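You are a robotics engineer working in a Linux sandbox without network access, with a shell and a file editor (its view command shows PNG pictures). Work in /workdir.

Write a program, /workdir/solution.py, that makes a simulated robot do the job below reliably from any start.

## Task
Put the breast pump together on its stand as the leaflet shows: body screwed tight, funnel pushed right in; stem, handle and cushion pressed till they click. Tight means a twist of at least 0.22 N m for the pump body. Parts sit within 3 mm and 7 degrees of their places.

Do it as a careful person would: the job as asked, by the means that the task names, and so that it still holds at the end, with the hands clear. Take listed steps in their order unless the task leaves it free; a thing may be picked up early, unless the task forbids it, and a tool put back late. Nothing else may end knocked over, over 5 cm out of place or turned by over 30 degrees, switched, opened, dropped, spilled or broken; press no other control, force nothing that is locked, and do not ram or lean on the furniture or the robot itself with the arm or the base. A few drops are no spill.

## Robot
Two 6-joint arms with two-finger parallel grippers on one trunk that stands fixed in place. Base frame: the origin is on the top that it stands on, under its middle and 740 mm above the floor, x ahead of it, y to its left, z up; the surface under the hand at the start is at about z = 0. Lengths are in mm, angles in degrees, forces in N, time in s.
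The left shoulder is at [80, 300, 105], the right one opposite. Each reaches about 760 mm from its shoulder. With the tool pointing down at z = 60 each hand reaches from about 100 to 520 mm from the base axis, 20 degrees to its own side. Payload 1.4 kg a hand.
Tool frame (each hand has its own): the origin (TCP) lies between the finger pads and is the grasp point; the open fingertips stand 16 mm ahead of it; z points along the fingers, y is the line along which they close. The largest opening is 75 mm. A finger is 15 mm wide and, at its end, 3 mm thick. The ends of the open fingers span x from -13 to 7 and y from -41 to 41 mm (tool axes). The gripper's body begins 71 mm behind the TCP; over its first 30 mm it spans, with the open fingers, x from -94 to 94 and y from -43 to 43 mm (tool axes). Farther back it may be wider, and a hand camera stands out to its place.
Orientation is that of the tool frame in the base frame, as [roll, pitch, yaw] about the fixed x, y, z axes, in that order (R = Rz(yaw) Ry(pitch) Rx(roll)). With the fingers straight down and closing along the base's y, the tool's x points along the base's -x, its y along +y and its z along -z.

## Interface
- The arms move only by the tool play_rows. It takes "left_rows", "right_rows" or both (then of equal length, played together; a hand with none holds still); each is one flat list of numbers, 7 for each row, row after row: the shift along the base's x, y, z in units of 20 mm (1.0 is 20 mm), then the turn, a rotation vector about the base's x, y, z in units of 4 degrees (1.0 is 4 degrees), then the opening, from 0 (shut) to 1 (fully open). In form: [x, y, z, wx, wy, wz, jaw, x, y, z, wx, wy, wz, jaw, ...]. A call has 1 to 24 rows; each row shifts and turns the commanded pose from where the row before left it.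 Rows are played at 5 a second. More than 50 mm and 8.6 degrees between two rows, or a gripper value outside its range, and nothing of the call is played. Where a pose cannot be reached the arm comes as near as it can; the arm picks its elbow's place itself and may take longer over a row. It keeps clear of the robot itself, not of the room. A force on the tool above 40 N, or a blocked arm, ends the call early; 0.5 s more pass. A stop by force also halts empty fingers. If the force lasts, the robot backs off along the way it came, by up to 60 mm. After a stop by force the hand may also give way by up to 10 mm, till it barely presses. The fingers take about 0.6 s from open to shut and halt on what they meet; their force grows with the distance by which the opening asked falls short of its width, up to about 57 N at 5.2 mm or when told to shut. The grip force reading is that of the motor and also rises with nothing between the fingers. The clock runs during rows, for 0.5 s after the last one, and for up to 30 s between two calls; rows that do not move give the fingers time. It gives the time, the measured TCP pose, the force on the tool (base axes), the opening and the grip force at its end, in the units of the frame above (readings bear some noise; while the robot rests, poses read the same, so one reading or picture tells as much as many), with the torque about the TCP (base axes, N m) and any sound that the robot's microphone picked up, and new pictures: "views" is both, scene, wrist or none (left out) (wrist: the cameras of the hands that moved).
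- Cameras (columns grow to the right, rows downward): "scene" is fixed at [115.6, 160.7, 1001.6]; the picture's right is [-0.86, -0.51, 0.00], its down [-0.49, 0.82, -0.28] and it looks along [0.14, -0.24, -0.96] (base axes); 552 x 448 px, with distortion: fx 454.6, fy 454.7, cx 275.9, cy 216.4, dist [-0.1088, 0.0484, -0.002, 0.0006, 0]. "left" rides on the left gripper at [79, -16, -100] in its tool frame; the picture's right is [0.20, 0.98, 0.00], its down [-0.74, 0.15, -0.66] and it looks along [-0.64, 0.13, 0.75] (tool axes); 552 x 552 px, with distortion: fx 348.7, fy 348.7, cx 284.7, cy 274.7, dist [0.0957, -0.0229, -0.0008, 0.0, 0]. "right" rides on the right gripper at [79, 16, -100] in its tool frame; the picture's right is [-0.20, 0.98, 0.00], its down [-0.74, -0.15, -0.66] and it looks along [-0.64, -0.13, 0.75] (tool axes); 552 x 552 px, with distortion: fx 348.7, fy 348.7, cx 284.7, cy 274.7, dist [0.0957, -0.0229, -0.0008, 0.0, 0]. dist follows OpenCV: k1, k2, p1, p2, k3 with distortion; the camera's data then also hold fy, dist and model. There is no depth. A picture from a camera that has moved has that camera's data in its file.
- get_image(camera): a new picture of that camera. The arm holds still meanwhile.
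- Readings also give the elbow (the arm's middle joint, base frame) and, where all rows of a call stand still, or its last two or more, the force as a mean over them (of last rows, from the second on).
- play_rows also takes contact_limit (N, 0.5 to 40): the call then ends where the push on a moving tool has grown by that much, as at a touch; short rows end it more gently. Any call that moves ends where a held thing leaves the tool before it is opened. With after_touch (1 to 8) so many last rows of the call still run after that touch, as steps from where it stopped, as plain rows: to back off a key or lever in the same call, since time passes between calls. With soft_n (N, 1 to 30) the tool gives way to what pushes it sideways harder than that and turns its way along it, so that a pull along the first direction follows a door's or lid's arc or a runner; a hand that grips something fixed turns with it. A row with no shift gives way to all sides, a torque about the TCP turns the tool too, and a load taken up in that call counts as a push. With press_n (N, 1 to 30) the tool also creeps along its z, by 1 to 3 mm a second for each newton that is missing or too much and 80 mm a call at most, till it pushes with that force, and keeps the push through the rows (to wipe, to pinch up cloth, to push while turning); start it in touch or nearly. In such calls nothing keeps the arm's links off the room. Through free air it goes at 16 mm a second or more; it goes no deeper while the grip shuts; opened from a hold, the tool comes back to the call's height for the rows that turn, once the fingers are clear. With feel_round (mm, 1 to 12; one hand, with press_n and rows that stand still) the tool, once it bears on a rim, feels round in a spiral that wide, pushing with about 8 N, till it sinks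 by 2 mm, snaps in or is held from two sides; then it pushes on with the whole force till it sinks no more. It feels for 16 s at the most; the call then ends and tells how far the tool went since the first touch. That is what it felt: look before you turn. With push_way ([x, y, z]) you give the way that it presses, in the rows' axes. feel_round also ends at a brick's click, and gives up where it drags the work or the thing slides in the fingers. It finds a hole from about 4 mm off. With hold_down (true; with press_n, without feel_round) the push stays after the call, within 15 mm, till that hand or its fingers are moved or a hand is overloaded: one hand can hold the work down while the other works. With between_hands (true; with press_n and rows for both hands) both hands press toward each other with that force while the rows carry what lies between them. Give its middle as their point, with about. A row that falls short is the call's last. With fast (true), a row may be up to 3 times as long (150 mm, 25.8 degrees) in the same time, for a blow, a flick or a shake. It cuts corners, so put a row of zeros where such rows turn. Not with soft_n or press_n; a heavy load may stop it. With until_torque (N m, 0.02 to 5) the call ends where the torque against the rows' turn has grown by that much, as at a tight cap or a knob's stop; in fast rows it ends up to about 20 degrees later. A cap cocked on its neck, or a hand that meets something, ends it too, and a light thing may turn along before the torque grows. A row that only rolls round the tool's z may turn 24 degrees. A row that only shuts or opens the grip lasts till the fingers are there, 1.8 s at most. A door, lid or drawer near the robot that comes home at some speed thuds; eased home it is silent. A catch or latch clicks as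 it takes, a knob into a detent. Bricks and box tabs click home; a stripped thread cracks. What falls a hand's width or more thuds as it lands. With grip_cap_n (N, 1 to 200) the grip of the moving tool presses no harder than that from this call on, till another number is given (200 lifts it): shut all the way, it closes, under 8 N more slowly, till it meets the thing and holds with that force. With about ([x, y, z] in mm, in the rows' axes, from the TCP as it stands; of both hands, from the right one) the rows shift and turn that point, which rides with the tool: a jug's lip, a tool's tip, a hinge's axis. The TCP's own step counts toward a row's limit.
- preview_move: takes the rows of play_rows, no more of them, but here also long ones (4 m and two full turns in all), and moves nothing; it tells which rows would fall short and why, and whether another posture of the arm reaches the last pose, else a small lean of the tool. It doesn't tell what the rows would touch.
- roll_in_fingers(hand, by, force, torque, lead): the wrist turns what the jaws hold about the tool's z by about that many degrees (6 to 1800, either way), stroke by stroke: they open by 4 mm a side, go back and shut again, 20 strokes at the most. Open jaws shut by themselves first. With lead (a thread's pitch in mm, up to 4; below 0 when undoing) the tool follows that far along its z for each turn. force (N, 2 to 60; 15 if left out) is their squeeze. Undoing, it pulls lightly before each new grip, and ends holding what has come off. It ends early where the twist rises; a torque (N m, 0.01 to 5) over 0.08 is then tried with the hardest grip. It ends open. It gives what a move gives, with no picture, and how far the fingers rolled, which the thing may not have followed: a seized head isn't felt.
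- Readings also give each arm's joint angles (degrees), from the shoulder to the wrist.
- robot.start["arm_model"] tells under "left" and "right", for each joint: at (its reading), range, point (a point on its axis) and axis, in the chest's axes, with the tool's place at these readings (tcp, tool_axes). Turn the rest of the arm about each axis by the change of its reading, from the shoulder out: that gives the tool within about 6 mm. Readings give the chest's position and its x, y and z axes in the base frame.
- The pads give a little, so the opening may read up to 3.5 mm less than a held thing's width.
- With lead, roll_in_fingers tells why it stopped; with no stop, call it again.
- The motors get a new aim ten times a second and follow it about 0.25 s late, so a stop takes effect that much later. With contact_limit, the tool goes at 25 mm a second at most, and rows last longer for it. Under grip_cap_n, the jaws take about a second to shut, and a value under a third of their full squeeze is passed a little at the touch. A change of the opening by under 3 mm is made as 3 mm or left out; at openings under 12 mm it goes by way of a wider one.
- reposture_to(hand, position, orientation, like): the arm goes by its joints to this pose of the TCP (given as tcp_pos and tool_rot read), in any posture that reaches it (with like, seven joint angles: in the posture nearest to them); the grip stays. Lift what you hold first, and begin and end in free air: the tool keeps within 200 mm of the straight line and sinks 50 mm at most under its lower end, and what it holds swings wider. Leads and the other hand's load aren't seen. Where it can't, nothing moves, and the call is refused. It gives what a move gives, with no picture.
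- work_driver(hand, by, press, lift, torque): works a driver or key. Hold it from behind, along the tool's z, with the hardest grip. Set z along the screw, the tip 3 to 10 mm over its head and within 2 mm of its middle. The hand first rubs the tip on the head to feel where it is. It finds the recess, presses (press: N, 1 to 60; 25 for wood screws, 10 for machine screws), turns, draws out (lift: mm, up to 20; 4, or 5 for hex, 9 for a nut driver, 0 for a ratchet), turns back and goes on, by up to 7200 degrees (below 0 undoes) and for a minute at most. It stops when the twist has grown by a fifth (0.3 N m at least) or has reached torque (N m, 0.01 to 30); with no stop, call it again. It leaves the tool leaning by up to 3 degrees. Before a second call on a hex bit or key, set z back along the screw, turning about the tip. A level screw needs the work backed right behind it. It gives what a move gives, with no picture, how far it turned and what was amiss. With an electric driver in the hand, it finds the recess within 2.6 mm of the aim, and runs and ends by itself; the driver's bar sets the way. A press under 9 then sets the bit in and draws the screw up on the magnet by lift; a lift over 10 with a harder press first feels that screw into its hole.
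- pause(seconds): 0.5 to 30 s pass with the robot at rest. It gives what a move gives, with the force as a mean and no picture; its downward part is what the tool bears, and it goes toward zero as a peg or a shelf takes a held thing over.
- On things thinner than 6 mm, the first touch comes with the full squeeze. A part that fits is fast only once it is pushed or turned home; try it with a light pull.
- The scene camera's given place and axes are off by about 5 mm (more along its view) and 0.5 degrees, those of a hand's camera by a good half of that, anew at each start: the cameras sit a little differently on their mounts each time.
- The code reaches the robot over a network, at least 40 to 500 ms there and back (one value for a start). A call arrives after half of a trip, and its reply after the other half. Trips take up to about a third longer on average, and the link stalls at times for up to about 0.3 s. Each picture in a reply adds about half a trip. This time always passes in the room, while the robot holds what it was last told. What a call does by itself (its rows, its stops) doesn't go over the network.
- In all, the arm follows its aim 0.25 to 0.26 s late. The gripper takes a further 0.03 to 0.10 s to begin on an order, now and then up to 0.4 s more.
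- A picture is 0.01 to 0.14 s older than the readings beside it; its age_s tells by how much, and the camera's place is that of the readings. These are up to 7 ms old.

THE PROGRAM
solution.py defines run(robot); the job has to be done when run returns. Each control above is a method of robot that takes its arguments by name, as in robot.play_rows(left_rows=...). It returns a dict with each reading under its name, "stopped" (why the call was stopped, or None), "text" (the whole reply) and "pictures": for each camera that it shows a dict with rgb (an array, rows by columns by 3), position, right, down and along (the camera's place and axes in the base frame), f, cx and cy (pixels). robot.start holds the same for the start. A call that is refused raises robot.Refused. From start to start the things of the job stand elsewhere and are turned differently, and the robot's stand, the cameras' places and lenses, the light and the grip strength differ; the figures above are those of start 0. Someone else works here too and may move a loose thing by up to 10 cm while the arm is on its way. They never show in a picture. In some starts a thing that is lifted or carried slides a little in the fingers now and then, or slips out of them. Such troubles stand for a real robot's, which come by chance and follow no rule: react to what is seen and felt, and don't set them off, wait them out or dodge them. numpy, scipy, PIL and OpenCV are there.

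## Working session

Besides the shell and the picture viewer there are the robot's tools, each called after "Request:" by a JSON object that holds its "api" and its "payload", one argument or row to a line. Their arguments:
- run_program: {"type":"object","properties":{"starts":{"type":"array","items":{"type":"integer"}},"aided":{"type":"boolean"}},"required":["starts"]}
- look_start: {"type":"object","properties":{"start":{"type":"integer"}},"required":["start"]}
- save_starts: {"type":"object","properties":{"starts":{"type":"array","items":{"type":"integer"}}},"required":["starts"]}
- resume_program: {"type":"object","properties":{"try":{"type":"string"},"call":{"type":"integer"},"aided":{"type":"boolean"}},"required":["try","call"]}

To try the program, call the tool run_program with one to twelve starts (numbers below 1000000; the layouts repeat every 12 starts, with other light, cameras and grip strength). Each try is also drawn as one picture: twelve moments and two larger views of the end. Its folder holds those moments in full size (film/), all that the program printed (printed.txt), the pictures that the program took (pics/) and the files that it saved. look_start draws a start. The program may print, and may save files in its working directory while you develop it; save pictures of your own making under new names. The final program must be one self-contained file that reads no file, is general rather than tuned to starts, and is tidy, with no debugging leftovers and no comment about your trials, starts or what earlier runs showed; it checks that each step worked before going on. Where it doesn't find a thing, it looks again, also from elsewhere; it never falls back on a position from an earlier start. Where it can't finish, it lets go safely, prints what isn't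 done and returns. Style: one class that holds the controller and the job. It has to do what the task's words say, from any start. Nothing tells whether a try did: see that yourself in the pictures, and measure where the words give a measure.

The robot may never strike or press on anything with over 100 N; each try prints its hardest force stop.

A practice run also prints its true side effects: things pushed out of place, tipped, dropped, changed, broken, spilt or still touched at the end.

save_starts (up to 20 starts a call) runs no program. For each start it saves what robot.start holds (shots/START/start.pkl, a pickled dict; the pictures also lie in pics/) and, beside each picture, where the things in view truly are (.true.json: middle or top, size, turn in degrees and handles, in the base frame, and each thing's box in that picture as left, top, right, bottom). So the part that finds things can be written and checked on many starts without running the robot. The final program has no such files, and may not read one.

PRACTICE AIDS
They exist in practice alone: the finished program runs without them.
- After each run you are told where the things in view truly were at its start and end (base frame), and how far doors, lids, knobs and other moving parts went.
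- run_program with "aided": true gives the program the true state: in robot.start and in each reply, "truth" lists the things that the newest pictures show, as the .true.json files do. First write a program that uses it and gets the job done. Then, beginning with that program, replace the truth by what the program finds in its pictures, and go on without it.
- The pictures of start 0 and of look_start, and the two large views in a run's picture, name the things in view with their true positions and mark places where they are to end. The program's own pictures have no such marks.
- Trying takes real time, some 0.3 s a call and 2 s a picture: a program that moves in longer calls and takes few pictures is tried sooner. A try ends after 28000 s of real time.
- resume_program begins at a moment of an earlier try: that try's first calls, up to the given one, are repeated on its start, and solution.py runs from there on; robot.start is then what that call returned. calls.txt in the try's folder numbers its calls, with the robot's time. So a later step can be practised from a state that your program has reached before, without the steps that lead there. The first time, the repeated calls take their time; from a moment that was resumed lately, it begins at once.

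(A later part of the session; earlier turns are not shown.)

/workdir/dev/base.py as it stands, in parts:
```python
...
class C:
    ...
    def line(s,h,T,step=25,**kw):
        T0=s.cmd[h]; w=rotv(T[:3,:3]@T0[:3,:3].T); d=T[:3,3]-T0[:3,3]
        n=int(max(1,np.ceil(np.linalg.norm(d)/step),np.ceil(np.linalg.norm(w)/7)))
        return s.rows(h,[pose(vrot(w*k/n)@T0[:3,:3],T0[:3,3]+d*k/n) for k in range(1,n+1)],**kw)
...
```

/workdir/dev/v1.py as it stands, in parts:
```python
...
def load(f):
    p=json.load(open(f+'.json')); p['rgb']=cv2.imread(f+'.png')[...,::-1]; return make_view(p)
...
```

Request:
{"api": "run_program", "payload": {
  "starts": [106,107,108,109,110,111,112,113,114,115,116,117]
}}

```text
start 106: the program ran to its end; ended at 868 s after 514 calls; force stops 0; side effects: none; picture: runs/065_start106/film.png
truly, at the start (base frame, mm): pump stand middle [397.0, 180.0, 12.0], turned 132.0 degrees; milk collecting bottle middle [394.0, 379.0, 52.0], turned -91.0 degrees; duckbill valve middle [311.0, 335.0, 17.0], turned 177.0 degrees; pump diaphragm middle [206.0, -13.0, 15.0], turned 102.0 degrees; pump funnel middle [355.0, -68.0, 39.0], turned -90.0 degrees; pump body middle [386.0, 485.0, 51.0], turned -91.0 degrees; pull stem middle [278.0, -125.0, 21.0], turned -90.0 degrees; pump handle middle [418.0, -140.0, 56.0], turned -90.0 degrees; funnel cushion middle [342.0, -170.0, 19.0], turned -90.0 degrees; grey drying tray middle [340.0, 440.0, 16.0], turned -91.0 degrees; blue drying tray middle [350.0, -120.0, 53.0], turned -90.0 degrees; yellow whale t-shirt middle [604.0, -247.0, 33.0], its own corners (two of the hem, then the upper outer ends) [[692.0, -212.0, 13.0], [610.0, -207.0, 2.0], [527.0, -179.0, 4.0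], [639.0, -339.0, 1.0]], the middle of its top edge [523.0, -285.0, 6.0], 21% lying open; breast pump leaflet middle [636.0, 131.0, 133.0], turned -88.0 degrees; folded blue t-shirt middle [594.0, 544.0, 30.0], turned 91.0 degrees; folded grey t-shirt middle [598.0, 551.0, 10.0], turned 89.0 degrees
truly, at the end (base frame, mm): pump stand middle [397.0, 181.0, 12.0], turned 131.0 degrees; milk collecting bottle middle [397.0, 182.0, 53.0], turned 147.0 degrees; pump funnel middle [372.0, 136.0, 164.0], turned -64.0 degrees; pump body middle [392.0, 173.0, 136.0], turned 62.0 degrees; pull stem middle [396.0, 182.0, 202.0], turned -31.0 degrees; pump handle middle [407.0, 201.0, 145.0], turned 62.0 degrees; funnel cushion middle [360.0, 114.0, 180.0], turned -160.0 degrees; grey drying tray middle [340.0, 440.0, 16.0], turned -91.0 degrees; blue drying tray middle [351.0, -120.0, 53.0], turned -90.0 degrees; yellow whale t-shirt middle [604.0, -247.0, 33.0], its own corners (two of the hem, then the upper outer ends) [[692.0, -212.0, 13.0], [610.0, -207.0, 2.0], [527.0, -179.0, 4.0], [639.0, -339.0, 1.0]], the middle of its top edge [523.0, -285.0, 6.0], 21% lying open

start 107: the program ran to its end; ended at 749 s after 500 calls; force stops 0; side effects: none; picture: runs/065_start107/film.png
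truly, at the start (base frame, mm): pump stand middle [415.0, 212.0, 12.0], turned 157.0 degrees; milk collecting bottle middle [405.0, 380.0, 52.0], turned -90.0 degrees; duckbill valve middle [299.0, 247.0, 19.0], turned -48.0 degrees; pump diaphragm middle [218.0, -12.0, 15.0], turned -143.0 degrees; pump funnel middle [359.0, -121.0, 39.0], turned -82.0 degrees; pump body middle [395.0, 485.0, 51.0], turned -90.0 degrees; pull stem middle [291.0, -188.0, 21.0], turned -82.0 degrees; pump handle middle [431.0, -184.0, 56.0], turned -82.0 degrees; funnel cushion middle [360.0, -224.0, 19.0], turned -82.0 degrees; blue drying tray middle [361.0, -173.0, 53.0], turned -82.0 degrees; grey drying tray middle [350.0, 440.0, 16.0], turned -90.0 degrees; yellow whale t-shirt middle [604.0, -247.0, 33.0], its own corners (two of the hem, then the upper outer ends) [[692.0, -212.0, 13.0], [610.0, -207.0, 2.0], [527.0, -179.0, 4.0], [639.0, -339.0, 1.0]], the middle of its top edge [523.0, -285.0, 6.0], 21% lying open; breast pump leaflet middle [622.0, 123.0, 133.0], turned -94.0 degrees; folded blue t-shirt middle [594.0, 544.0, 30.0], turned 91.0 degrees; folded grey t-shirt middle [598.0, 551.0, 10.0], turned 89.0 degrees
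truly, at the end (base frame, mm): pump stand middle [415.0, 214.0, 12.0], turned 156.0 degrees; milk collecting bottle middle [415.0, 215.0, 53.0], turned 177.0 degrees; pump funnel middle [398.0, 165.0, 164.0], turned -34.0 degrees; pump body middle [412.0, 205.0, 136.0], turned 72.0 degrees; pull stem middle [415.0, 215.0, 202.0], turned -23.0 degrees; pump handle middle [421.0, 236.0, 145.0], turned 73.0 degrees; funnel cushion middle [390.0, 141.0, 180.0], turned -65.0 degrees; grey drying tray middle [350.0, 440.0, 16.0], turned -90.0 degrees; blue drying tray middle [362.0, -173.0, 53.0], turned -82.0 degrees; yellow whale t-shirt middle [604.0, -247.0, 33.0], its own corners (two of the hem, then the upper outer ends) [[692.0, -212.0, 13.0], [610.0, -207.0, 2.0], [527.0, -179.0, 4.0], [639.0, -339.0, 1.0]], the middle of its top edge [523.0, -285.0, 6.0], 21% lying open

start 108: the program ran to its end; ended at 847 s after 499 calls; force stops 0; side effects: none; picture: runs/065_start108/film.png
truly, at the start (base frame, mm): pump stand middle [407.0, -47.0, 12.0], turned -99.0 degrees; milk collecting bottle middle [405.0, 180.0, 52.0], turned -90.0 degrees; duckbill valve middle [316.0, 194.0, 23.0], turned -164.0 degrees; pump diaphragm middle [294.0, -163.0, 15.0], turned -10.0 degrees; pump funnel middle [354.0, -282.0, 39.0], turned -91.0 degrees; pump body middle [395.0, 285.0, 51.0], turned -90.0 degrees; pull stem middle [276.0, -338.0, 21.0], turned -91.0 degrees; pump handle middle [415.0, -355.0, 56.0], turned -91.0 degrees; funnel cushion middle [339.0, -384.0, 19.0], turned -91.0 degrees; blue drying tray middle [348.0, -334.0, 53.0], turned -91.0 degrees; grey drying tray middle [350.0, 240.0, 16.0], turned -90.0 degrees; folded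 blue t-shirt middle [594.0, 344.0, 30.0], turned 91.0 degrees; folded grey t-shirt middle [598.0, 351.0, 10.0], turned 89.0 degrees; yellow whale t-shirt middle [604.0, -447.0, 33.0], its own corners (two of the hem, then the upper outer ends) [[692.0, -412.0, 13.0], [610.0, -407.0, 2.0], [527.0, -379.0, 4.0], [639.0, -539.0, 1.0]], the middle of its top edge [523.0, -485.0, 6.0], 21% lying open; breast pump leaflet middle [621.0, 5.0, 133.0], turned -87.0 degrees
truly, at the end (base frame, mm): pump stand middle [407.0, -45.0, 12.0], turned -99.0 degrees; milk collecting bottle middle [407.0, -45.0, 53.0], turned 133.0 degrees; pump funnel middle [386.0, -93.0, 164.0], turned -39.0 degrees; pump body middle [403.0, -54.0, 136.0], turned 67.0 degrees; pull stem middle [407.0, -45.0, 202.0], turned -30.0 degrees; pump handle middle [416.0, -25.0, 145.0], turned 66.0 degrees; funnel cushion middle [376.0, -116.0, 180.0], turned -146.0 degrees; blue drying tray middle [348.0, -337.0, 53.0], turned -91.0 degrees; grey drying tray middle [350.0, 240.0, 16.0], turned -90.0 degrees; folded blue t-shirt middle [594.0, 344.0, 30.0], turned 91.0 degrees; folded grey t-shirt middle [598.0, 351.0, 10.0], turned 89.0 degrees; yellow whale t-shirt middle [604.0, -447.0, 33.0], its own corners (two of the hem, then the upper outer ends) [[692.0, -412.0, 13.0], [610.0, -407.0, 2.0], [527.0, -379.0, 4.0], [639.0, -539.0, 1.0]], the middle of its top edge [523.0, -485.0, 6.0], 21% lying open

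start 109: the program ran to its end; ended at 954 s after 516 calls; force stops 0; side effects: none; picture: runs/065_start109/film.png
truly, at the start (base frame, mm): pump stand middle [341.0, -38.0, 12.0], turned 69.0 degrees; milk collecting bottle middle [404.0, 177.0, 52.0], turned -92.0 degrees; duckbill valve middle [335.0, 228.0, 23.0], turned 166.0 degrees; pump diaphragm middle [244.0, -186.0, 15.0], turned 170.0 degrees; pump funnel middle [356.0, -290.0, 39.0], turned -91.0 degrees; pump body middle [397.0, 283.0, 51.0], turned -92.0 degrees; pull stem middle [278.0, -345.0, 21.0], turned -91.0 degrees; pump handle middle [417.0, -363.0, 56.0], turned -91.0 degrees; funnel cushion middle [341.0, -391.0, 19.0], turned -91.0 degrees; blue drying tray middle [350.0, -341.0, 53.0], turned -91.0 degrees; grey drying tray middle [351.0, 238.0, 16.0], turned -92.0 degrees; folded blue t-shirt middle [594.0, 344.0, 30.0], turned 91.0 degrees; folded grey t-shirt middle [598.0, 351.0, 10.0], turned 89.0 degrees; yellow whale t-shirt middle [604.0, -447.0, 33.0], its own corners (two of the hem, then the upper outer ends) [[692.0, -412.0, 13.0], [610.0, -407.0, 2.0], [527.0, -379.0, 4.0], [639.0, -539.0, 1.0]], the middle of its top edge [523.0, -485.0, 6.0], 21% lying open; breast pump leaflet middle [616.0, -56.0, 133.0], turned -93.0 degrees
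truly, at the end (base frame, mm): pump stand middle [340.0, -36.0, 12.0], turned 69.0 degrees; milk collecting bottle middle [341.0, -35.0, 53.0], turned -150.0 degrees; pump funnel middle [309.0, -77.0, 164.0], turned -39.0 degrees; pump body middle [334.0, -44.0, 136.0], turned 54.0 degrees; pull stem middle [341.0, -35.0, 202.0], turned -33.0 degrees; pump handle middle [354.0, -18.0, 145.0], turned 52.0 degrees; funnel cushion middle [294.0, -97.0, 180.0], turned 174.0 degrees; blue drying tray middle [351.0, -343.0, 53.0], turned -91.0 degrees; grey drying tray middle [362.0, 240.0, 16.0], turned -91.0 degrees; folded blue t-shirt middle [594.0, 344.0, 30.0], turned 91.0 degrees; folded grey t-shirt middle [598.0, 351.0, 10.0], turned 89.0 degrees; yellow whale t-shirt middle [604.0, -447.0, 33.0], its own corners (two of the hem, then the upper outer ends) [[692.0, -412.0, 13.0], [610.0, -407.0, 2.0], [527.0, -379.0, 4.0], [639.0, -539.0, 1.0]], the middle of its top edge [523.0, -485.0, 6.0], 21% lying open

start 110: the program ran to its end; ended at 956 s after 546 calls; force stops 0; side effects: none; picture: runs/065_start110/film.png
truly, at the start (base frame, mm): pump stand middle [357.0, -36.0, 12.0], turned 11.0 degrees; milk collecting bottle middle [342.0, 235.0, 52.0], turned -93.0 degrees; duckbill valve middle [254.0, 161.0, 19.0], turned 124.0 degrees; pump diaphragm middle [222.0, -118.0, 15.0], turned 139.0 degrees; pump funnel middle [320.0, -228.0, 39.0], turned -91.0 degrees; pump body middle [337.0, 341.0, 51.0], turned -93.0 degrees; pull stem middle [242.0, -284.0, 21.0], turned -91.0 degrees; pump handle middle [382.0, -301.0, 56.0], turned -91.0 degrees; funnel cushion middle [306.0, -330.0, 19.0], turned -91.0 degrees; blue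 drying tray middle [314.0, -280.0, 53.0], turned -91.0 degrees; grey drying tray middle [290.0, 298.0, 16.0], turned -93.0 degrees; folded blue t-shirt middle [544.0, 394.0, 30.0], turned 91.0 degrees; yellow whale t-shirt middle [554.0, -397.0, 33.0], its own corners (two of the hem, then the upper outer ends) [[642.0, -362.0, 13.0], [560.0, -357.0, 2.0], [477.0, -329.0, 4.0], [589.0, -489.0, 1.0]], the middle of its top edge [473.0, -435.0, 6.0], 21% lying open; folded grey t-shirt middle [548.0, 401.0, 10.0], turned 89.0 degrees; breast pump leaflet middle [583.0, -30.0, 133.0], turned -87.0 degrees
truly, at the end (base frame, mm): pump stand middle [357.0, -34.0, 12.0], turned 10.0 degrees; milk collecting bottle middle [357.0, -34.0, 53.0], turned 164.0 degrees; pump funnel middle [324.0, -74.0, 164.0], turned -76.0 degrees; pump body middle [351.0, -42.0, 136.0], turned 51.0 degrees; pull stem middle [357.0, -33.0, 202.0], turned -34.0 degrees; pump handle middle [371.0, -17.0, 145.0], turned 50.0 degrees; funnel cushion middle [308.0, -93.0, 180.0], turned -138.0 degrees; grey drying tray middle [290.0, 298.0, 16.0], turned -93.0 degrees; blue drying tray middle [315.0, -281.0, 53.0], turned -91.0 degrees; folded blue t-shirt middle [544.0, 394.0, 30.0], turned 91.0 degrees; yellow whale t-shirt middle [554.0, -397.0, 33.0], its own corners (two of the hem, then the upper outer ends) [[642.0, -362.0, 13.0], [560.0, -357.0, 2.0], [477.0, -329.0, 4.0], [589.0, -489.0, 1.0]], the middle of its top edge [473.0, -435.0, 6.0], 21% lying open; folded grey t-shirt middle [548.0, 401.0, 10.0], turned 89.0 degrees

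start 111: the program ran to its end; ended at 1123 s after 566 calls; force stops 0; side effects: none; picture: runs/065_start111/film.png
truly, at the start (base frame, mm): pump stand middle [223.0, -57.0, 12.0], turned -46.0 degrees; milk collecting bottle middle [305.0, 180.0, 52.0], turned -90.0 degrees; duckbill valve middle [126.0, 105.0, 19.0], turned -170.0 degrees; pump diaphragm middle [234.0, -170.0, 15.0], turned -67.0 degrees; pump body middle [295.0, 285.0, 51.0], turned -90.0 degrees; pull stem middle [189.0, -387.0, 21.0], turned -80.0 degrees; pump handle middle [329.0, -379.0, 56.0], turned -80.0 degrees; funnel cushion middle [259.0, -421.0, 19.0], turned -80.0 degrees; folded blue t-shirt middle [494.0, 344.0, 30.0], turned 91.0 degrees; folded grey t-shirt middle [498.0, 351.0, 10.0], turned 89.0 degrees; blue drying tray middle [259.0, -370.0, 53.0], turned -80.0 degrees; grey drying tray middle [250.0, 240.0, 16.0], turned -90.0 degrees; yellow whale t-shirt middle [504.0, -447.0, 33.0], its own corners (two of the hem, then the upper outer ends) [[592.0, -412.0, 13.0], [510.0, -407.0, 2.0], [427.0, -379.0, 4.0], [539.0, -539.0, 1.0]], the middle of its top edge [423.0, -485.0, 6.0], 21% lying open; breast pump leaflet middle [527.0, -29.0, 133.0], turned -85.0 degrees
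truly, at the end (base frame, mm): pump stand middle [223.0, -56.0, 12.0], turned -47.0 degrees; milk collecting bottle middle [223.0, -55.0, 53.0], turned 164.0 degrees; pump funnel middle [209.0, -106.0, 164.0], turned -29.0 degrees; pump body middle [220.0, -65.0, 136.0], turned 74.0 degrees; pull stem middle [223.0, -56.0, 202.0], turned 31.0 degrees; pump handle middle [230.0, -35.0, 145.0], turned 72.0 degrees; funnel cushion middle [202.0, -130.0, 180.0], turned -148.0 degrees; blue drying tray middle [260.0, -372.0, 53.0], turned -80.0 degrees; grey drying tray middle [250.0, 240.0, 16.0], turned -90.0 degrees; folded blue t-shirt middle [494.0, 344.0, 30.0], turned 91.0 degrees; yellow whale t-shirt middle [504.0, -447.0, 33.0], its own corners (two of the hem, then the upper outer ends) [[592.0, -412.0, 13.0], [510.0, -407.0, 2.0], [427.0, -379.0, 4.0], [539.0, -539.0, 1.0]], the middle of its top edge [423.0, -485.0, 6.0], 21% lying open; folded grey t-shirt middle [498.0, 351.0, 10.0], turned 89.0 degrees

start 112: the program ran to its end; ended at 935 s after 562 calls; force stops 0; side effects: none; picture: runs/065_start112/film.png
truly, at the start (base frame, mm): pump stand middle [298.0, 152.0, 12.0], turned -156.0 degrees; milk collecting bottle middle [344.0, 362.0, 52.0], turned -95.0 degrees; duckbill valve middle [219.0, 373.0, 23.0], turned 88.0 degrees; pump diaphragm middle [160.0, 18.0, 15.0], turned -94.0 degrees; pump funnel middle [317.0, -90.0, 39.0], turned -95.0 degrees; pump body middle [342.0, 468.0, 51.0], turned -95.0 degrees; pull stem middle [236.0, -141.0, 21.0], turned -95.0 degrees; pump handle middle [374.0, -167.0, 56.0], turned -95.0 degrees; funnel cushion middle [296.0, -191.0, 19.0], turned -95.0 degrees; yellow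 whale t-shirt middle [554.0, -247.0, 33.0], its own corners (two of the hem, then the upper outer ends) [[642.0, -212.0, 13.0], [560.0, -207.0, 2.0], [477.0, -179.0, 4.0], [589.0, -339.0, 1.0]], the middle of its top edge [473.0, -285.0, 6.0], 21% lying open; grey drying tray middle [294.0, 427.0, 16.0], turned -95.0 degrees; blue drying tray middle [308.0, -142.0, 53.0], turned -95.0 degrees; breast pump leaflet middle [566.0, 153.0, 133.0], turned -95.0 degrees; folded blue t-shirt middle [544.0, 544.0, 30.0], turned 91.0 degrees; folded grey t-shirt middle [548.0, 551.0, 10.0], turned 89.0 degrees
truly, at the end (base frame, mm): pump stand middle [297.0, 153.0, 12.0], turned -158.0 degrees; milk collecting bottle middle [298.0, 154.0, 53.0], turned 158.0 degrees; pump funnel middle [273.0, 107.0, 164.0], turned -62.0 degrees; pump body middle [293.0, 145.0, 136.0], turned 63.0 degrees; pull stem middle [298.0, 154.0, 202.0], turned -52.0 degrees; pump handle middle [308.0, 173.0, 145.0], turned 63.0 degrees; funnel cushion middle [262.0, 85.0, 180.0], turned -46.0 degrees; grey drying tray middle [294.0, 427.0, 16.0], turned -95.0 degrees; blue drying tray middle [309.0, -142.0, 53.0], turned -95.0 degrees; yellow whale t-shirt middle [554.0, -247.0, 33.0], its own corners (two of the hem, then the upper outer ends) [[642.0, -212.0, 13.0], [560.0, -207.0, 2.0], [477.0, -179.0, 4.0], [589.0, -339.0, 1.0]], the middle of its top edge [473.0, -285.0, 6.0], 21% lying open; breast pump leaflet middle [566.0, 153.0, 133.0], turned -95.0 degrees; folded blue t-shirt middle [544.0, 544.0, 30.0], turned 91.0 degrees; folded grey t-shirt middle [548.0, 551.0, 10.0], turned 89.0 degrees

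start 113: the program ran to its end; ended at 926 s after 574 calls; force stops 0; side effects: none; picture: runs/065_start113/film.png
truly, at the start (base frame, mm): pump stand middle [390.0, -48.0, 12.0], turned -74.0 degrees; milk collecting bottle middle [405.0, 180.0, 52.0], turned -90.0 degrees; duckbill valve middle [291.0, 150.0, 23.0], turned 12.0 degrees; pump diaphragm middle [314.0, -174.0, 15.0], turned -55.0 degrees; pump funnel middle [357.0, -300.0, 39.0], turned -84.0 degrees; pump body middle [395.0, 285.0, 51.0], turned -90.0 degrees; pull stem middle [286.0, -364.0, 21.0], turned -84.0 degrees; pump handle middle [427.0, -365.0, 56.0], turned -84.0 degrees; funnel cushion middle [354.0, -403.0, 19.0], turned -84.0 degrees; blue drying tray middle [357.0, -352.0, 53.0], turned -84.0 degrees; grey drying tray middle [350.0, 240.0, 16.0], turned -90.0 degrees; folded blue t-shirt middle [594.0, 344.0, 30.0], turned 91.0 degrees; folded grey t-shirt middle [598.0, 351.0, 10.0], turned 89.0 degrees; yellow whale t-shirt middle [604.0, -447.0, 33.0], its own corners (two of the hem, then the upper outer ends) [[692.0, -412.0, 13.0], [610.0, -407.0, 2.0], [527.0, -379.0, 4.0], [639.0, -539.0, 1.0]], the middle of its top edge [523.0, -485.0, 6.0], 21% lying open; breast pump leaflet middle [607.0, -82.0, 133.0], turned -90.0 degrees
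truly, at the end (base frame, mm): pump stand middle [391.0, -44.0, 12.0], turned -75.0 degrees; milk collecting bottle middle [391.0, -44.0, 53.0], turned 125.0 degrees; pump funnel middle [361.0, -87.0, 164.0], turned -37.0 degrees; pump body middle [385.0, -52.0, 136.0], turned 56.0 degrees; pull stem middle [391.0, -44.0, 202.0], turned -35.0 degrees; pump handle middle [403.0, -26.0, 145.0], turned 56.0 degrees; funnel cushion middle [347.0, -107.0, 180.0], turned -148.0 degrees; blue drying tray middle [359.0, -354.0, 53.0], turned -84.0 degrees; grey drying tray middle [350.0, 240.0, 16.0], turned -90.0 degrees; folded blue t-shirt middle [594.0, 344.0, 30.0], turned 91.0 degrees; folded grey t-shirt middle [598.0, 351.0, 10.0], turned 89.0 degrees; yellow whale t-shirt middle [604.0, -447.0, 33.0], its own corners (two of the hem, then the upper outer ends) [[692.0, -412.0, 13.0], [610.0, -407.0, 2.0], [527.0, -379.0, 4.0], [639.0, -539.0, 1.0]], the middle of its top edge [523.0, -485.0, 6.0], 21% lying open

start 114: the program ran to its end; ended at 864 s after 496 calls; force stops 0; side effects: none; picture: runs/065_start114/film.png
truly, at the start (base frame, mm): pump stand middle [307.0, 202.0, 12.0], turned -31.0 degrees; milk collecting bottle middle [305.0, 430.0, 52.0], turned -90.0 degrees; duckbill valve middle [102.0, 475.0, 19.0], turned -125.0 degrees; pump diaphragm middle [111.0, 12.0, 15.0], turned -24.0 degrees; pump funnel middle [268.0, -32.0, 39.0], turned -87.0 degrees; pump body middle [295.0, 535.0, 51.0], turned -90.0 degrees; pull stem middle [193.0, -93.0, 21.0], turned -87.0 degrees; pump handle middle [334.0, -101.0, 56.0], turned -87.0 degrees; funnel cushion middle [259.0, -135.0, 19.0], turned -87.0 degrees; breast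 pump leaflet middle [538.0, 221.0, 133.0], turned -91.0 degrees; yellow whale t-shirt middle [504.0, -197.0, 33.0], its own corners (two of the hem, then the upper outer ends) [[592.0, -162.0, 13.0], [510.0, -157.0, 2.0], [427.0, -129.0, 4.0], [539.0, -289.0, 1.0]], the middle of its top edge [423.0, -235.0, 6.0], 21% lying open; blue drying tray middle [265.0, -85.0, 53.0], turned -87.0 degrees; grey drying tray middle [250.0, 490.0, 16.0], turned -90.0 degrees; folded blue t-shirt middle [494.0, 594.0, 30.0], turned 91.0 degrees; folded grey t-shirt middle [498.0, 601.0, 10.0], turned 89.0 degrees
truly, at the end (base frame, mm): pump stand middle [307.0, 202.0, 12.0], turned -32.0 degrees; milk collecting bottle middle [306.0, 202.0, 53.0], turned 25.0 degrees; pump funnel middle [282.0, 248.0, 164.0], turned 16.0 degrees; pump body middle [302.0, 211.0, 136.0], turned -63.0 degrees; pull stem middle [307.0, 202.0, 202.0], turned -45.0 degrees; pump handle middle [316.0, 182.0, 145.0], turned -63.0 degrees; funnel cushion middle [271.0, 270.0, 180.0], turned 63.0 degrees; grey drying tray middle [250.0, 490.0, 16.0], turned -90.0 degrees; blue drying tray middle [265.0, -84.0, 53.0], turned -87.0 degrees; breast pump leaflet middle [538.0, 221.0, 133.0], turned -91.0 degrees; yellow whale t-shirt middle [504.0, -197.0, 33.0], its own corners (two of the hem, then the upper outer ends) [[592.0, -162.0, 13.0], [510.0, -157.0, 2.0], [427.0, -129.0, 4.0], [539.0, -289.0, 1.0]], the middle of its top edge [423.0, -235.0, 6.0], 21% lying open; folded blue t-shirt middle [494.0, 594.0, 30.0], turned 91.0 degrees; folded grey t-shirt middle [498.0, 601.0, 10.0], turned 89.0 degrees

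start 115: the program ran to its end; ended at 968 s after 546 calls; force stops 0; side effects: none; picture: runs/065_start115/film.png
truly, at the start (base frame, mm): pump stand middle [265.0, 183.0, 12.0], turned 89.0 degrees; milk collecting bottle middle [305.0, 380.0, 52.0], turned -90.0 degrees; duckbill valve middle [240.0, 286.0, 19.0], turned 160.0 degrees; pump diaphragm middle [149.0, 33.0, 15.0], turned 55.0 degrees; pump funnel middle [260.0, -105.0, 39.0], turned -91.0 degrees; pull stem middle [181.0, -160.0, 21.0], turned -91.0 degrees; pump handle middle [321.0, -178.0, 56.0], turned -91.0 degrees; funnel cushion middle [244.0, -207.0, 19.0], turned -91.0 degrees; breast pump leaflet middle [523.0, 211.0, 133.0], turned -92.0 degrees; yellow whale t-shirt middle [504.0, -247.0, 33.0], its own corners (two of the hem, then the upper outer ends) [[592.0, -212.0, 13.0], [510.0, -207.0, 2.0], [427.0, -179.0, 4.0], [539.0, -339.0, 1.0]], the middle of its top edge [423.0, -285.0, 6.0], 21% lying open; blue drying tray middle [253.0, -157.0, 53.0], turned -91.0 degrees; grey drying tray middle [250.0, 440.0, 16.0], turned -90.0 degrees; folded blue t-shirt middle [494.0, 544.0, 30.0], turned 91.0 degrees; folded grey t-shirt middle [498.0, 551.0, 10.0], turned 89.0 degrees
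truly, at the end (base frame, mm): pump stand middle [264.0, 183.0, 12.0], turned 89.0 degrees; milk collecting bottle middle [264.0, 183.0, 53.0], turned 173.0 degrees; pump funnel middle [250.0, 132.0, 164.0], turned -48.0 degrees; pump body middle [262.0, 173.0, 136.0], turned 75.0 degrees; pull stem middle [264.0, 183.0, 202.0], turned -50.0 degrees; pump handle middle [270.0, 204.0, 145.0], turned 75.0 degrees; funnel cushion middle [244.0, 108.0, 180.0], turned -132.0 degrees; grey drying tray middle [250.0, 440.0, 16.0], turned -90.0 degrees; blue drying tray middle [254.0, -157.0, 53.0], turned -91.0 degrees; breast pump leaflet middle [523.0, 211.0, 133.0], turned -92.0 degrees; yellow whale t-shirt middle [504.0, -247.0, 33.0], its own corners (two of the hem, then the upper outer ends) [[592.0, -212.0, 13.0], [510.0, -207.0, 2.0], [427.0, -179.0, 4.0], [539.0, -339.0, 1.0]], the middle of its top edge [423.0, -285.0, 6.0], 21% lying open; folded blue t-shirt middle [494.0, 544.0, 30.0], turned 91.0 degrees; folded grey t-shirt middle [498.0, 551.0, 10.0], turned 89.0 degrees

start 116: the program ran to its end; ended at 758 s after 504 calls; force stops 0; side effects: none; picture: runs/065_start116/film.png
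truly, at the start (base frame, mm): pump stand middle [305.0, -36.0, 12.0], turned 102.0 degrees; milk collecting bottle middle [394.0, 177.0, 52.0], turned -95.0 degrees; duckbill valve middle [255.0, 197.0, 23.0], turned -141.0 degrees; pump diaphragm middle [316.0, -190.0, 15.0], turned 88.0 degrees; pump funnel middle [381.0, -298.0, 39.0], turned -101.0 degrees; pump body middle [394.0, 283.0, 51.0], turned -95.0 degrees; pull stem middle [294.0, -339.0, 21.0], turned -101.0 degrees; pump handle middle [429.0, -381.0, 56.0], turned -101.0 degrees; funnel cushion middle [348.0, -395.0, 19.0], turned -101.0 degrees; blue drying tray middle [366.0, -348.0, 53.0], turned -101.0 degrees; grey drying tray middle [345.0, 242.0, 16.0], turned -95.0 degrees; folded blue t-shirt middle [594.0, 344.0, 30.0], turned 91.0 degrees; folded grey t-shirt middle [598.0, 351.0, 10.0], turned 89.0 degrees; yellow whale t-shirt middle [604.0, -447.0, 33.0], its own corners (two of the hem, then the upper outer ends) [[692.0, -412.0, 13.0], [610.0, -407.0, 2.0], [527.0, -379.0, 4.0], [639.0, -539.0, 1.0]], the middle of its top edge [523.0, -485.0, 6.0], 21% lying open; breast pump leaflet middle [621.0, -84.0, 133.0], turned -86.0 degrees
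truly, at the end (base frame, mm): pump stand middle [305.0, -35.0, 12.0], turned 102.0 degrees; milk collecting bottle middle [306.0, -34.0, 53.0], turned -149.0 degrees; pump funnel middle [274.0, -79.0, 165.0], turned -70.0 degrees; pump body middle [300.0, -43.0, 136.0], turned 55.0 degrees; pull stem middle [306.0, -34.0, 202.0], turned -40.0 degrees; pump handle middle [318.0, -17.0, 145.0], turned 54.0 degrees; funnel cushion middle [259.0, -99.0, 181.0], turned -65.0 degrees; blue drying tray middle [365.0, -351.0, 53.0], turned -101.0 degrees; grey drying tray middle [345.0, 242.0, 16.0], turned -95.0 degrees; folded blue t-shirt middle [594.0, 344.0, 30.0], turned 91.0 degrees; folded grey t-shirt middle [598.0, 351.0, 10.0], turned 89.0 degrees; yellow whale t-shirt middle [604.0, -447.0, 33.0], its own corners (two of the hem, then the upper outer ends) [[692.0, -412.0, 13.0], [610.0, -407.0, 2.0], [527.0, -379.0, 4.0], [639.0, -539.0, 1.0]], the middle of its top edge [523.0, -485.0, 6.0], 21% lying open

start 117: the program ran to its end; ended at 770 s after 479 calls; force stops 0; side effects: none; picture: runs/065_start117/film.png
truly, at the start (base frame, mm): pump stand middle [313.0, -48.0, 12.0], turned 99.0 degrees; milk collecting bottle middle [351.0, 212.0, 52.0], turned -93.0 degrees; duckbill valve middle [239.0, 199.0, 23.0], turned -120.0 degrees; pump diaphragm middle [162.0, -169.0, 15.0], turned -110.0 degrees; pump funnel middle [313.0, -217.0, 39.0], turned -91.0 degrees; pump body middle [346.0, 318.0, 51.0], turned -93.0 degrees; pull stem middle [235.0, -273.0, 21.0], turned -91.0 degrees; pump handle middle [375.0, -290.0, 56.0], turned -91.0 degrees; funnel cushion middle [299.0, -319.0, 19.0], turned -91.0 degrees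; grey drying tray middle [299.0, 275.0, 16.0], turned -93.0 degrees; blue drying tray middle [307.0, -269.0, 53.0], turned -91.0 degrees; folded blue t-shirt middle [544.0, 394.0, 30.0], turned 91.0 degrees; folded grey t-shirt middle [548.0, 401.0, 10.0], turned 89.0 degrees; yellow whale t-shirt middle [554.0, -397.0, 33.0], its own corners (two of the hem, then the upper outer ends) [[642.0, -362.0, 13.0], [560.0, -357.0, 2.0], [477.0, -329.0, 4.0], [589.0, -489.0, 1.0]], the middle of its top edge [473.0, -435.0, 6.0], 21% lying open; breast pump leaflet middle [579.0, -39.0, 133.0], turned -93.0 degrees
truly, at the end (base frame, mm): pump stand middle [313.0, -46.0, 12.0], turned 98.0 degrees; milk collecting bottle middle [313.0, -46.0, 53.0], turned 169.0 degrees; pump funnel middle [284.0, -89.0, 164.0], turned -70.0 degrees; pump body middle [307.0, -54.0, 136.0], turned 56.0 degrees; pull stem middle [313.0, -45.0, 202.0], turned -62.0 degrees; pump handle middle [325.0, -27.0, 145.0], turned 57.0 degrees; funnel cushion middle [269.0, -110.0, 180.0], turned -81.0 degrees; grey drying tray middle [299.0, 275.0, 16.0], turned -93.0 degrees; blue drying tray middle [309.0, -270.0, 53.0], turned -91.0 degrees; folded blue t-shirt middle [544.0, 394.0, 30.0], turned 91.0 degrees; yellow whale t-shirt middle [554.0, -397.0, 33.0], its own corners (two of the hem, then the upper outer ends) [[642.0, -362.0, 13.0], [560.0, -357.0, 2.0], [477.0, -329.0, 4.0], [589.0, -489.0, 1.0]], the middle of its top edge [473.0, -435.0, 6.0], 21% lying open; folded grey t-shirt middle [548.0, 401.0, 10.0], turned 89.0 degrees
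```

```bash
cd /workdir; ls runs/065_start109; head -c 1500 runs/065_start109/calls.txt; echo; for d in runs/065_*; do echo "$d printed=$(wc -c < $d/printed.txt) snaps=$(grep -c -i snap $d/calls.txt) thuds=$(grep -c -i thud $d/calls.txt)"; done; cat runs/065_start109/printed.txt | head
```

```text
calls.txt
film
film.png
pics
printed.txt
solution.py
1 0.7 s get_image
2 9.5 s play_rows
3 15.0 s play_rows
4 15.3 s get_image
5 21.8 s play_rows
6 23.0 s play_rows
7 26.5 s play_rows
8 26.8 s get_image
9 28.5 s play_rows
10 30.5 s play_rows
11 30.9 s get_image
12 32.6 s play_rows
13 36.0 s play_rows
14 38.5 s play_rows
15 38.9 s get_image
16 42.4 s play_rows
17 42.8 s get_image
18 46.7 s play_rows
19 47.0 s get_image
20 48.9 s play_rows
21 50.1 s play_rows
22 51.4 s play_rows
23 51.7 s get_image
24 52.5 s get_image
25 54.1 s play_rows
26 55.3 s play_rows
27 56.6 s play_rows
28 58.8 s play_rows
29 59.2 s get_image
30 60.0 s get_image
31 62.5 s play_rows
32 64.3 s play_rows
33 66.8 s play_rows
34 67.1 s get_image
35 67.9 s get_image
36 71.7 s play_rows
37 75.8 s play_rows
38 76.2 s get_image
39 80.7 s play_rows
40 83.3 s play_rows
41 83.7 s get_image
42 91.6 s play_rows
43 92.0 s get_image
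44 98.8 s play_rows
45 99.1 s get_image
46 100.8 s play_rows
47 102.5 s play_rows
48 102.8 s get_image
49 104.9 s play_rows
50 106.2 s play_rows
51 109.3 s play_rows
52 111.4 s play_rows
53 111.7 s get_image
54 116.2 s play_rows
55 116.5 s get_image
56 121.4 s play_rows
57 121.8 s get_image
58 123.5 s play_rows
59 124.8 s play_rows
60 126.0 s play_rows
61 126.3 s get_image
62 127.0 s get_image
63 128.8 s play_rows
64 130.0 s play_rows
65 131.3 s play_rows
66 133.6 s play_rows
67 133.9 s get_image
68 134.8 s get_image
69 138.0 s play_rows
70 139.8 s play_rows
71 141.7 s play_rows
72 142.0 s get_image
73 142.8 s get_image
74 147.4 s play_rows
75
runs/065_start106 printed=0 snaps=0 thuds=0
runs/065_start107 printed=0 snaps=0 thuds=0
runs/065_start108 printed=0 snaps=0 thuds=0
runs/065_start109 printed=0 snaps=0 thuds=0
runs/065_start110 printed=0 snaps=0 thuds=0
runs/065_start111 printed=0 snaps=0 thuds=0
runs/065_start112 printed=0 snaps=0 thuds=0
runs/065_start113 printed=0 snaps=0 thuds=0
runs/065_start114 printed=0 snaps=0 thuds=0
runs/065_start115 printed=0 snaps=0 thuds=0
runs/065_start116 printed=0 snaps=0 thuds=0
runs/065_start117 printed=0 snaps=0 thuds=0
```

View /workdir/runs/065_start109/film.png

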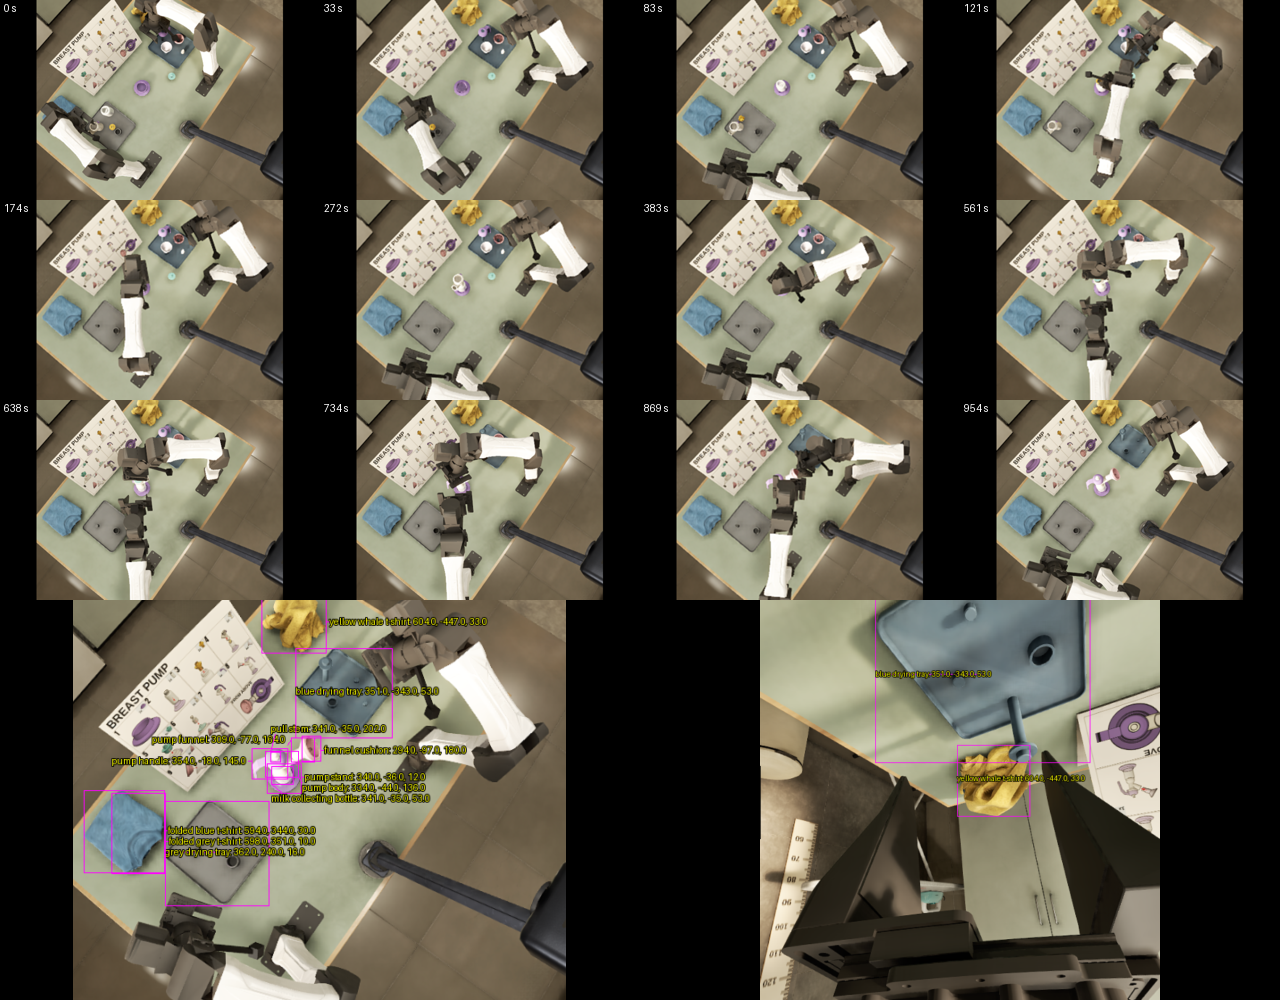

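```bash
cd /workdir; ls runs/065_start109/pics | grep png | head -70 | tr '\n' ' '; cat dev/mp.py
```

```text
000_left.png 000_right.png 000_scene.png 001_scene.png 006_right.png 011_left.png 015_left.png 021_left.png 023_left.png 026_right.png 030_left.png 032_right.png 038_left.png 039_right.png 044_left.png 045_scene.png 049_left.png 053_scene.png 056_left.png 059_left.png 062_left.png 069_left.png 071_left.png 074_right.png 078_left.png 079_right.png 085_left.png 086_right.png 091_left.png 092_scene.png 097_left.png 099_left.png 103_left.png 107_left.png 110_left.png 112_left.png 116_right.png 121_left.png 122_right.png 128_left.png 129_right.png 132_left.png 133_scene.png 136_left.png 138_left.png 153_left.png 155_left.png 170_right.png 173_right.png 186_right.png 189_right.png 202_right.png 206_right.png 218_right.png 221_right.png 233_right.png 235_right.png 249_left.png 253_left.png 259_right.png 263_right.png 281_right.png 282_scene.png 284_right.png 287_right.png 293_right.png 295_right.png 296_scene.png 300_left.png 304_right.png import sys,glob,cv2,numpy as np
# mp.py RUN n1 n2 ...  (numbers of the pics files); wrist pictures are shown upright
run=glob.glob(f'/workdir/runs/{sys.argv[1]}*')[0]; ims=[]
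for n in sys.argv[2:]:
    f=glob.glob(f'{run}/pics/{int(n):03d}_*.png')[0]; im=cv2.imread(f)
    if 'scene' not in f: im=im[::-1,::-1]
    im=cv2.copyMakeBorder(np.ascontiguousarray(im),0,552-im.shape[0],0,0,0); cv2.putText(im,f.split('/')[-1],(5,15),0,.5,(0,255,255)); ims.append(im)
while len(ims)%3 and len(ims)>3: ims.append(ims[0]*0)
cv2.imwrite('/workdir/pics/m.png',np.vstack([np.hstack(ims[k:k+3]) for k in range(0,len(ims),3)]))
```

```bash
cd /workdir; python3 - <<'E'
import cv2,numpy as np
r='runs/065_start109/pics/'
ims=[cv2.resize(cv2.imread(r+f'{n:03d}_scene.png')[200:360,40:240],None,fx=2,fy=2,interpolation=cv2.INTER_CUBIC) for n in (0,1,45,53,92,133)]
for im in ims:
    for x in range(0,400,50): cv2.line(im,(x,0),(x,319),(0,255,255),1)
cv2.imwrite('pics/m.png',np.vstack([np.hstack(ims[:3]),np.hstack(ims[3:])]))
E
```

```text
(no output)
```

View /workdir/pics/m.png

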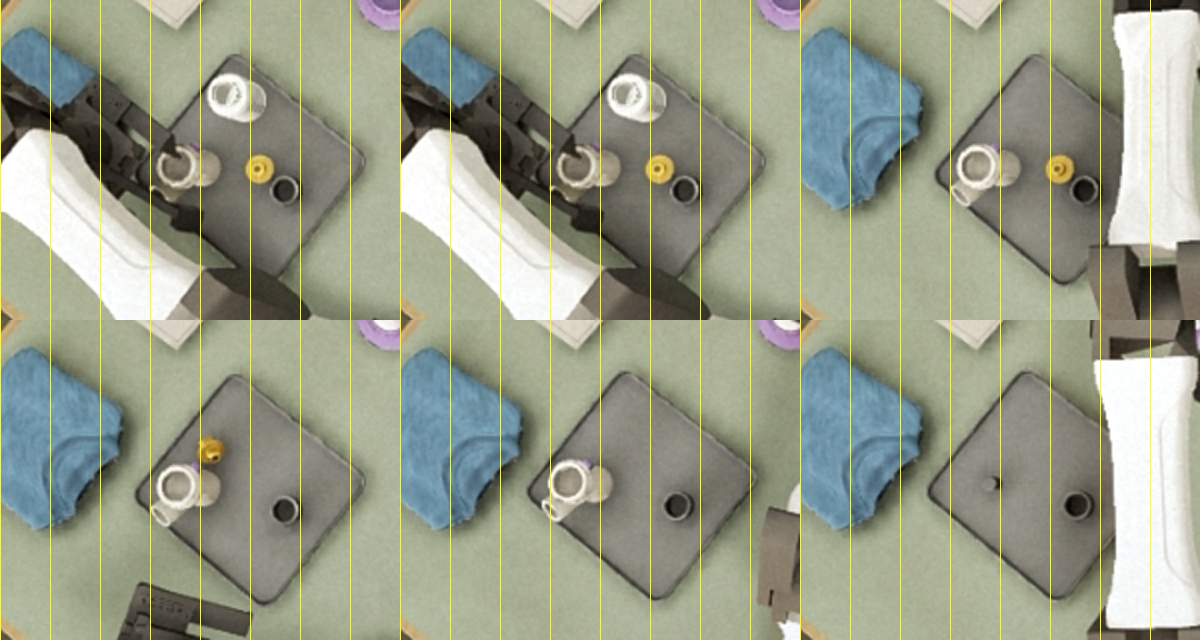

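```bash
cd /workdir; python3 dev/mp.py 065_start109 56 59 62 69 71 97; sed -n 50,70p runs/065_start109/calls.txt | tr '\n' ';'; for n in 056 059 062 069; do python3 -c "
import json;d=json.load(open('runs/065_start109/pics/${n}_left.json'));print({k:d[k] for k in d if k in ('position','along')})"; done
```

```text
50 106.2 s play_rows;51 109.3 s play_rows;52 111.4 s play_rows;53 111.7 s get_image;54 116.2 s play_rows;55 116.5 s get_image;56 121.4 s play_rows;57 121.8 s get_image;58 123.5 s play_rows;59 124.8 s play_rows;60 126.0 s play_rows;61 126.3 s get_image;62 127.0 s get_image;63 128.8 s play_rows;64 130.0 s play_rows;65 131.3 s play_rows;66 133.6 s play_rows;67 133.9 s get_image;68 134.8 s get_image;69 138.0 s play_rows;70 139.8 s play_rows;{'position': [254.8, 241.8, 204.2], 'along': [0.8792, -0.0433, -0.4745]}
{'position': [286.3, 289.9, 101.2], 'along': [0.8248, -0.49, -0.2821]}
{'position': [287.4, 286.0, 74.1], 'along': [0.8287, -0.4448, -0.3397]}
{'position': [296.8, 280.2, 101.9], 'along': [0.8426, -0.4149, -0.3433]}
```

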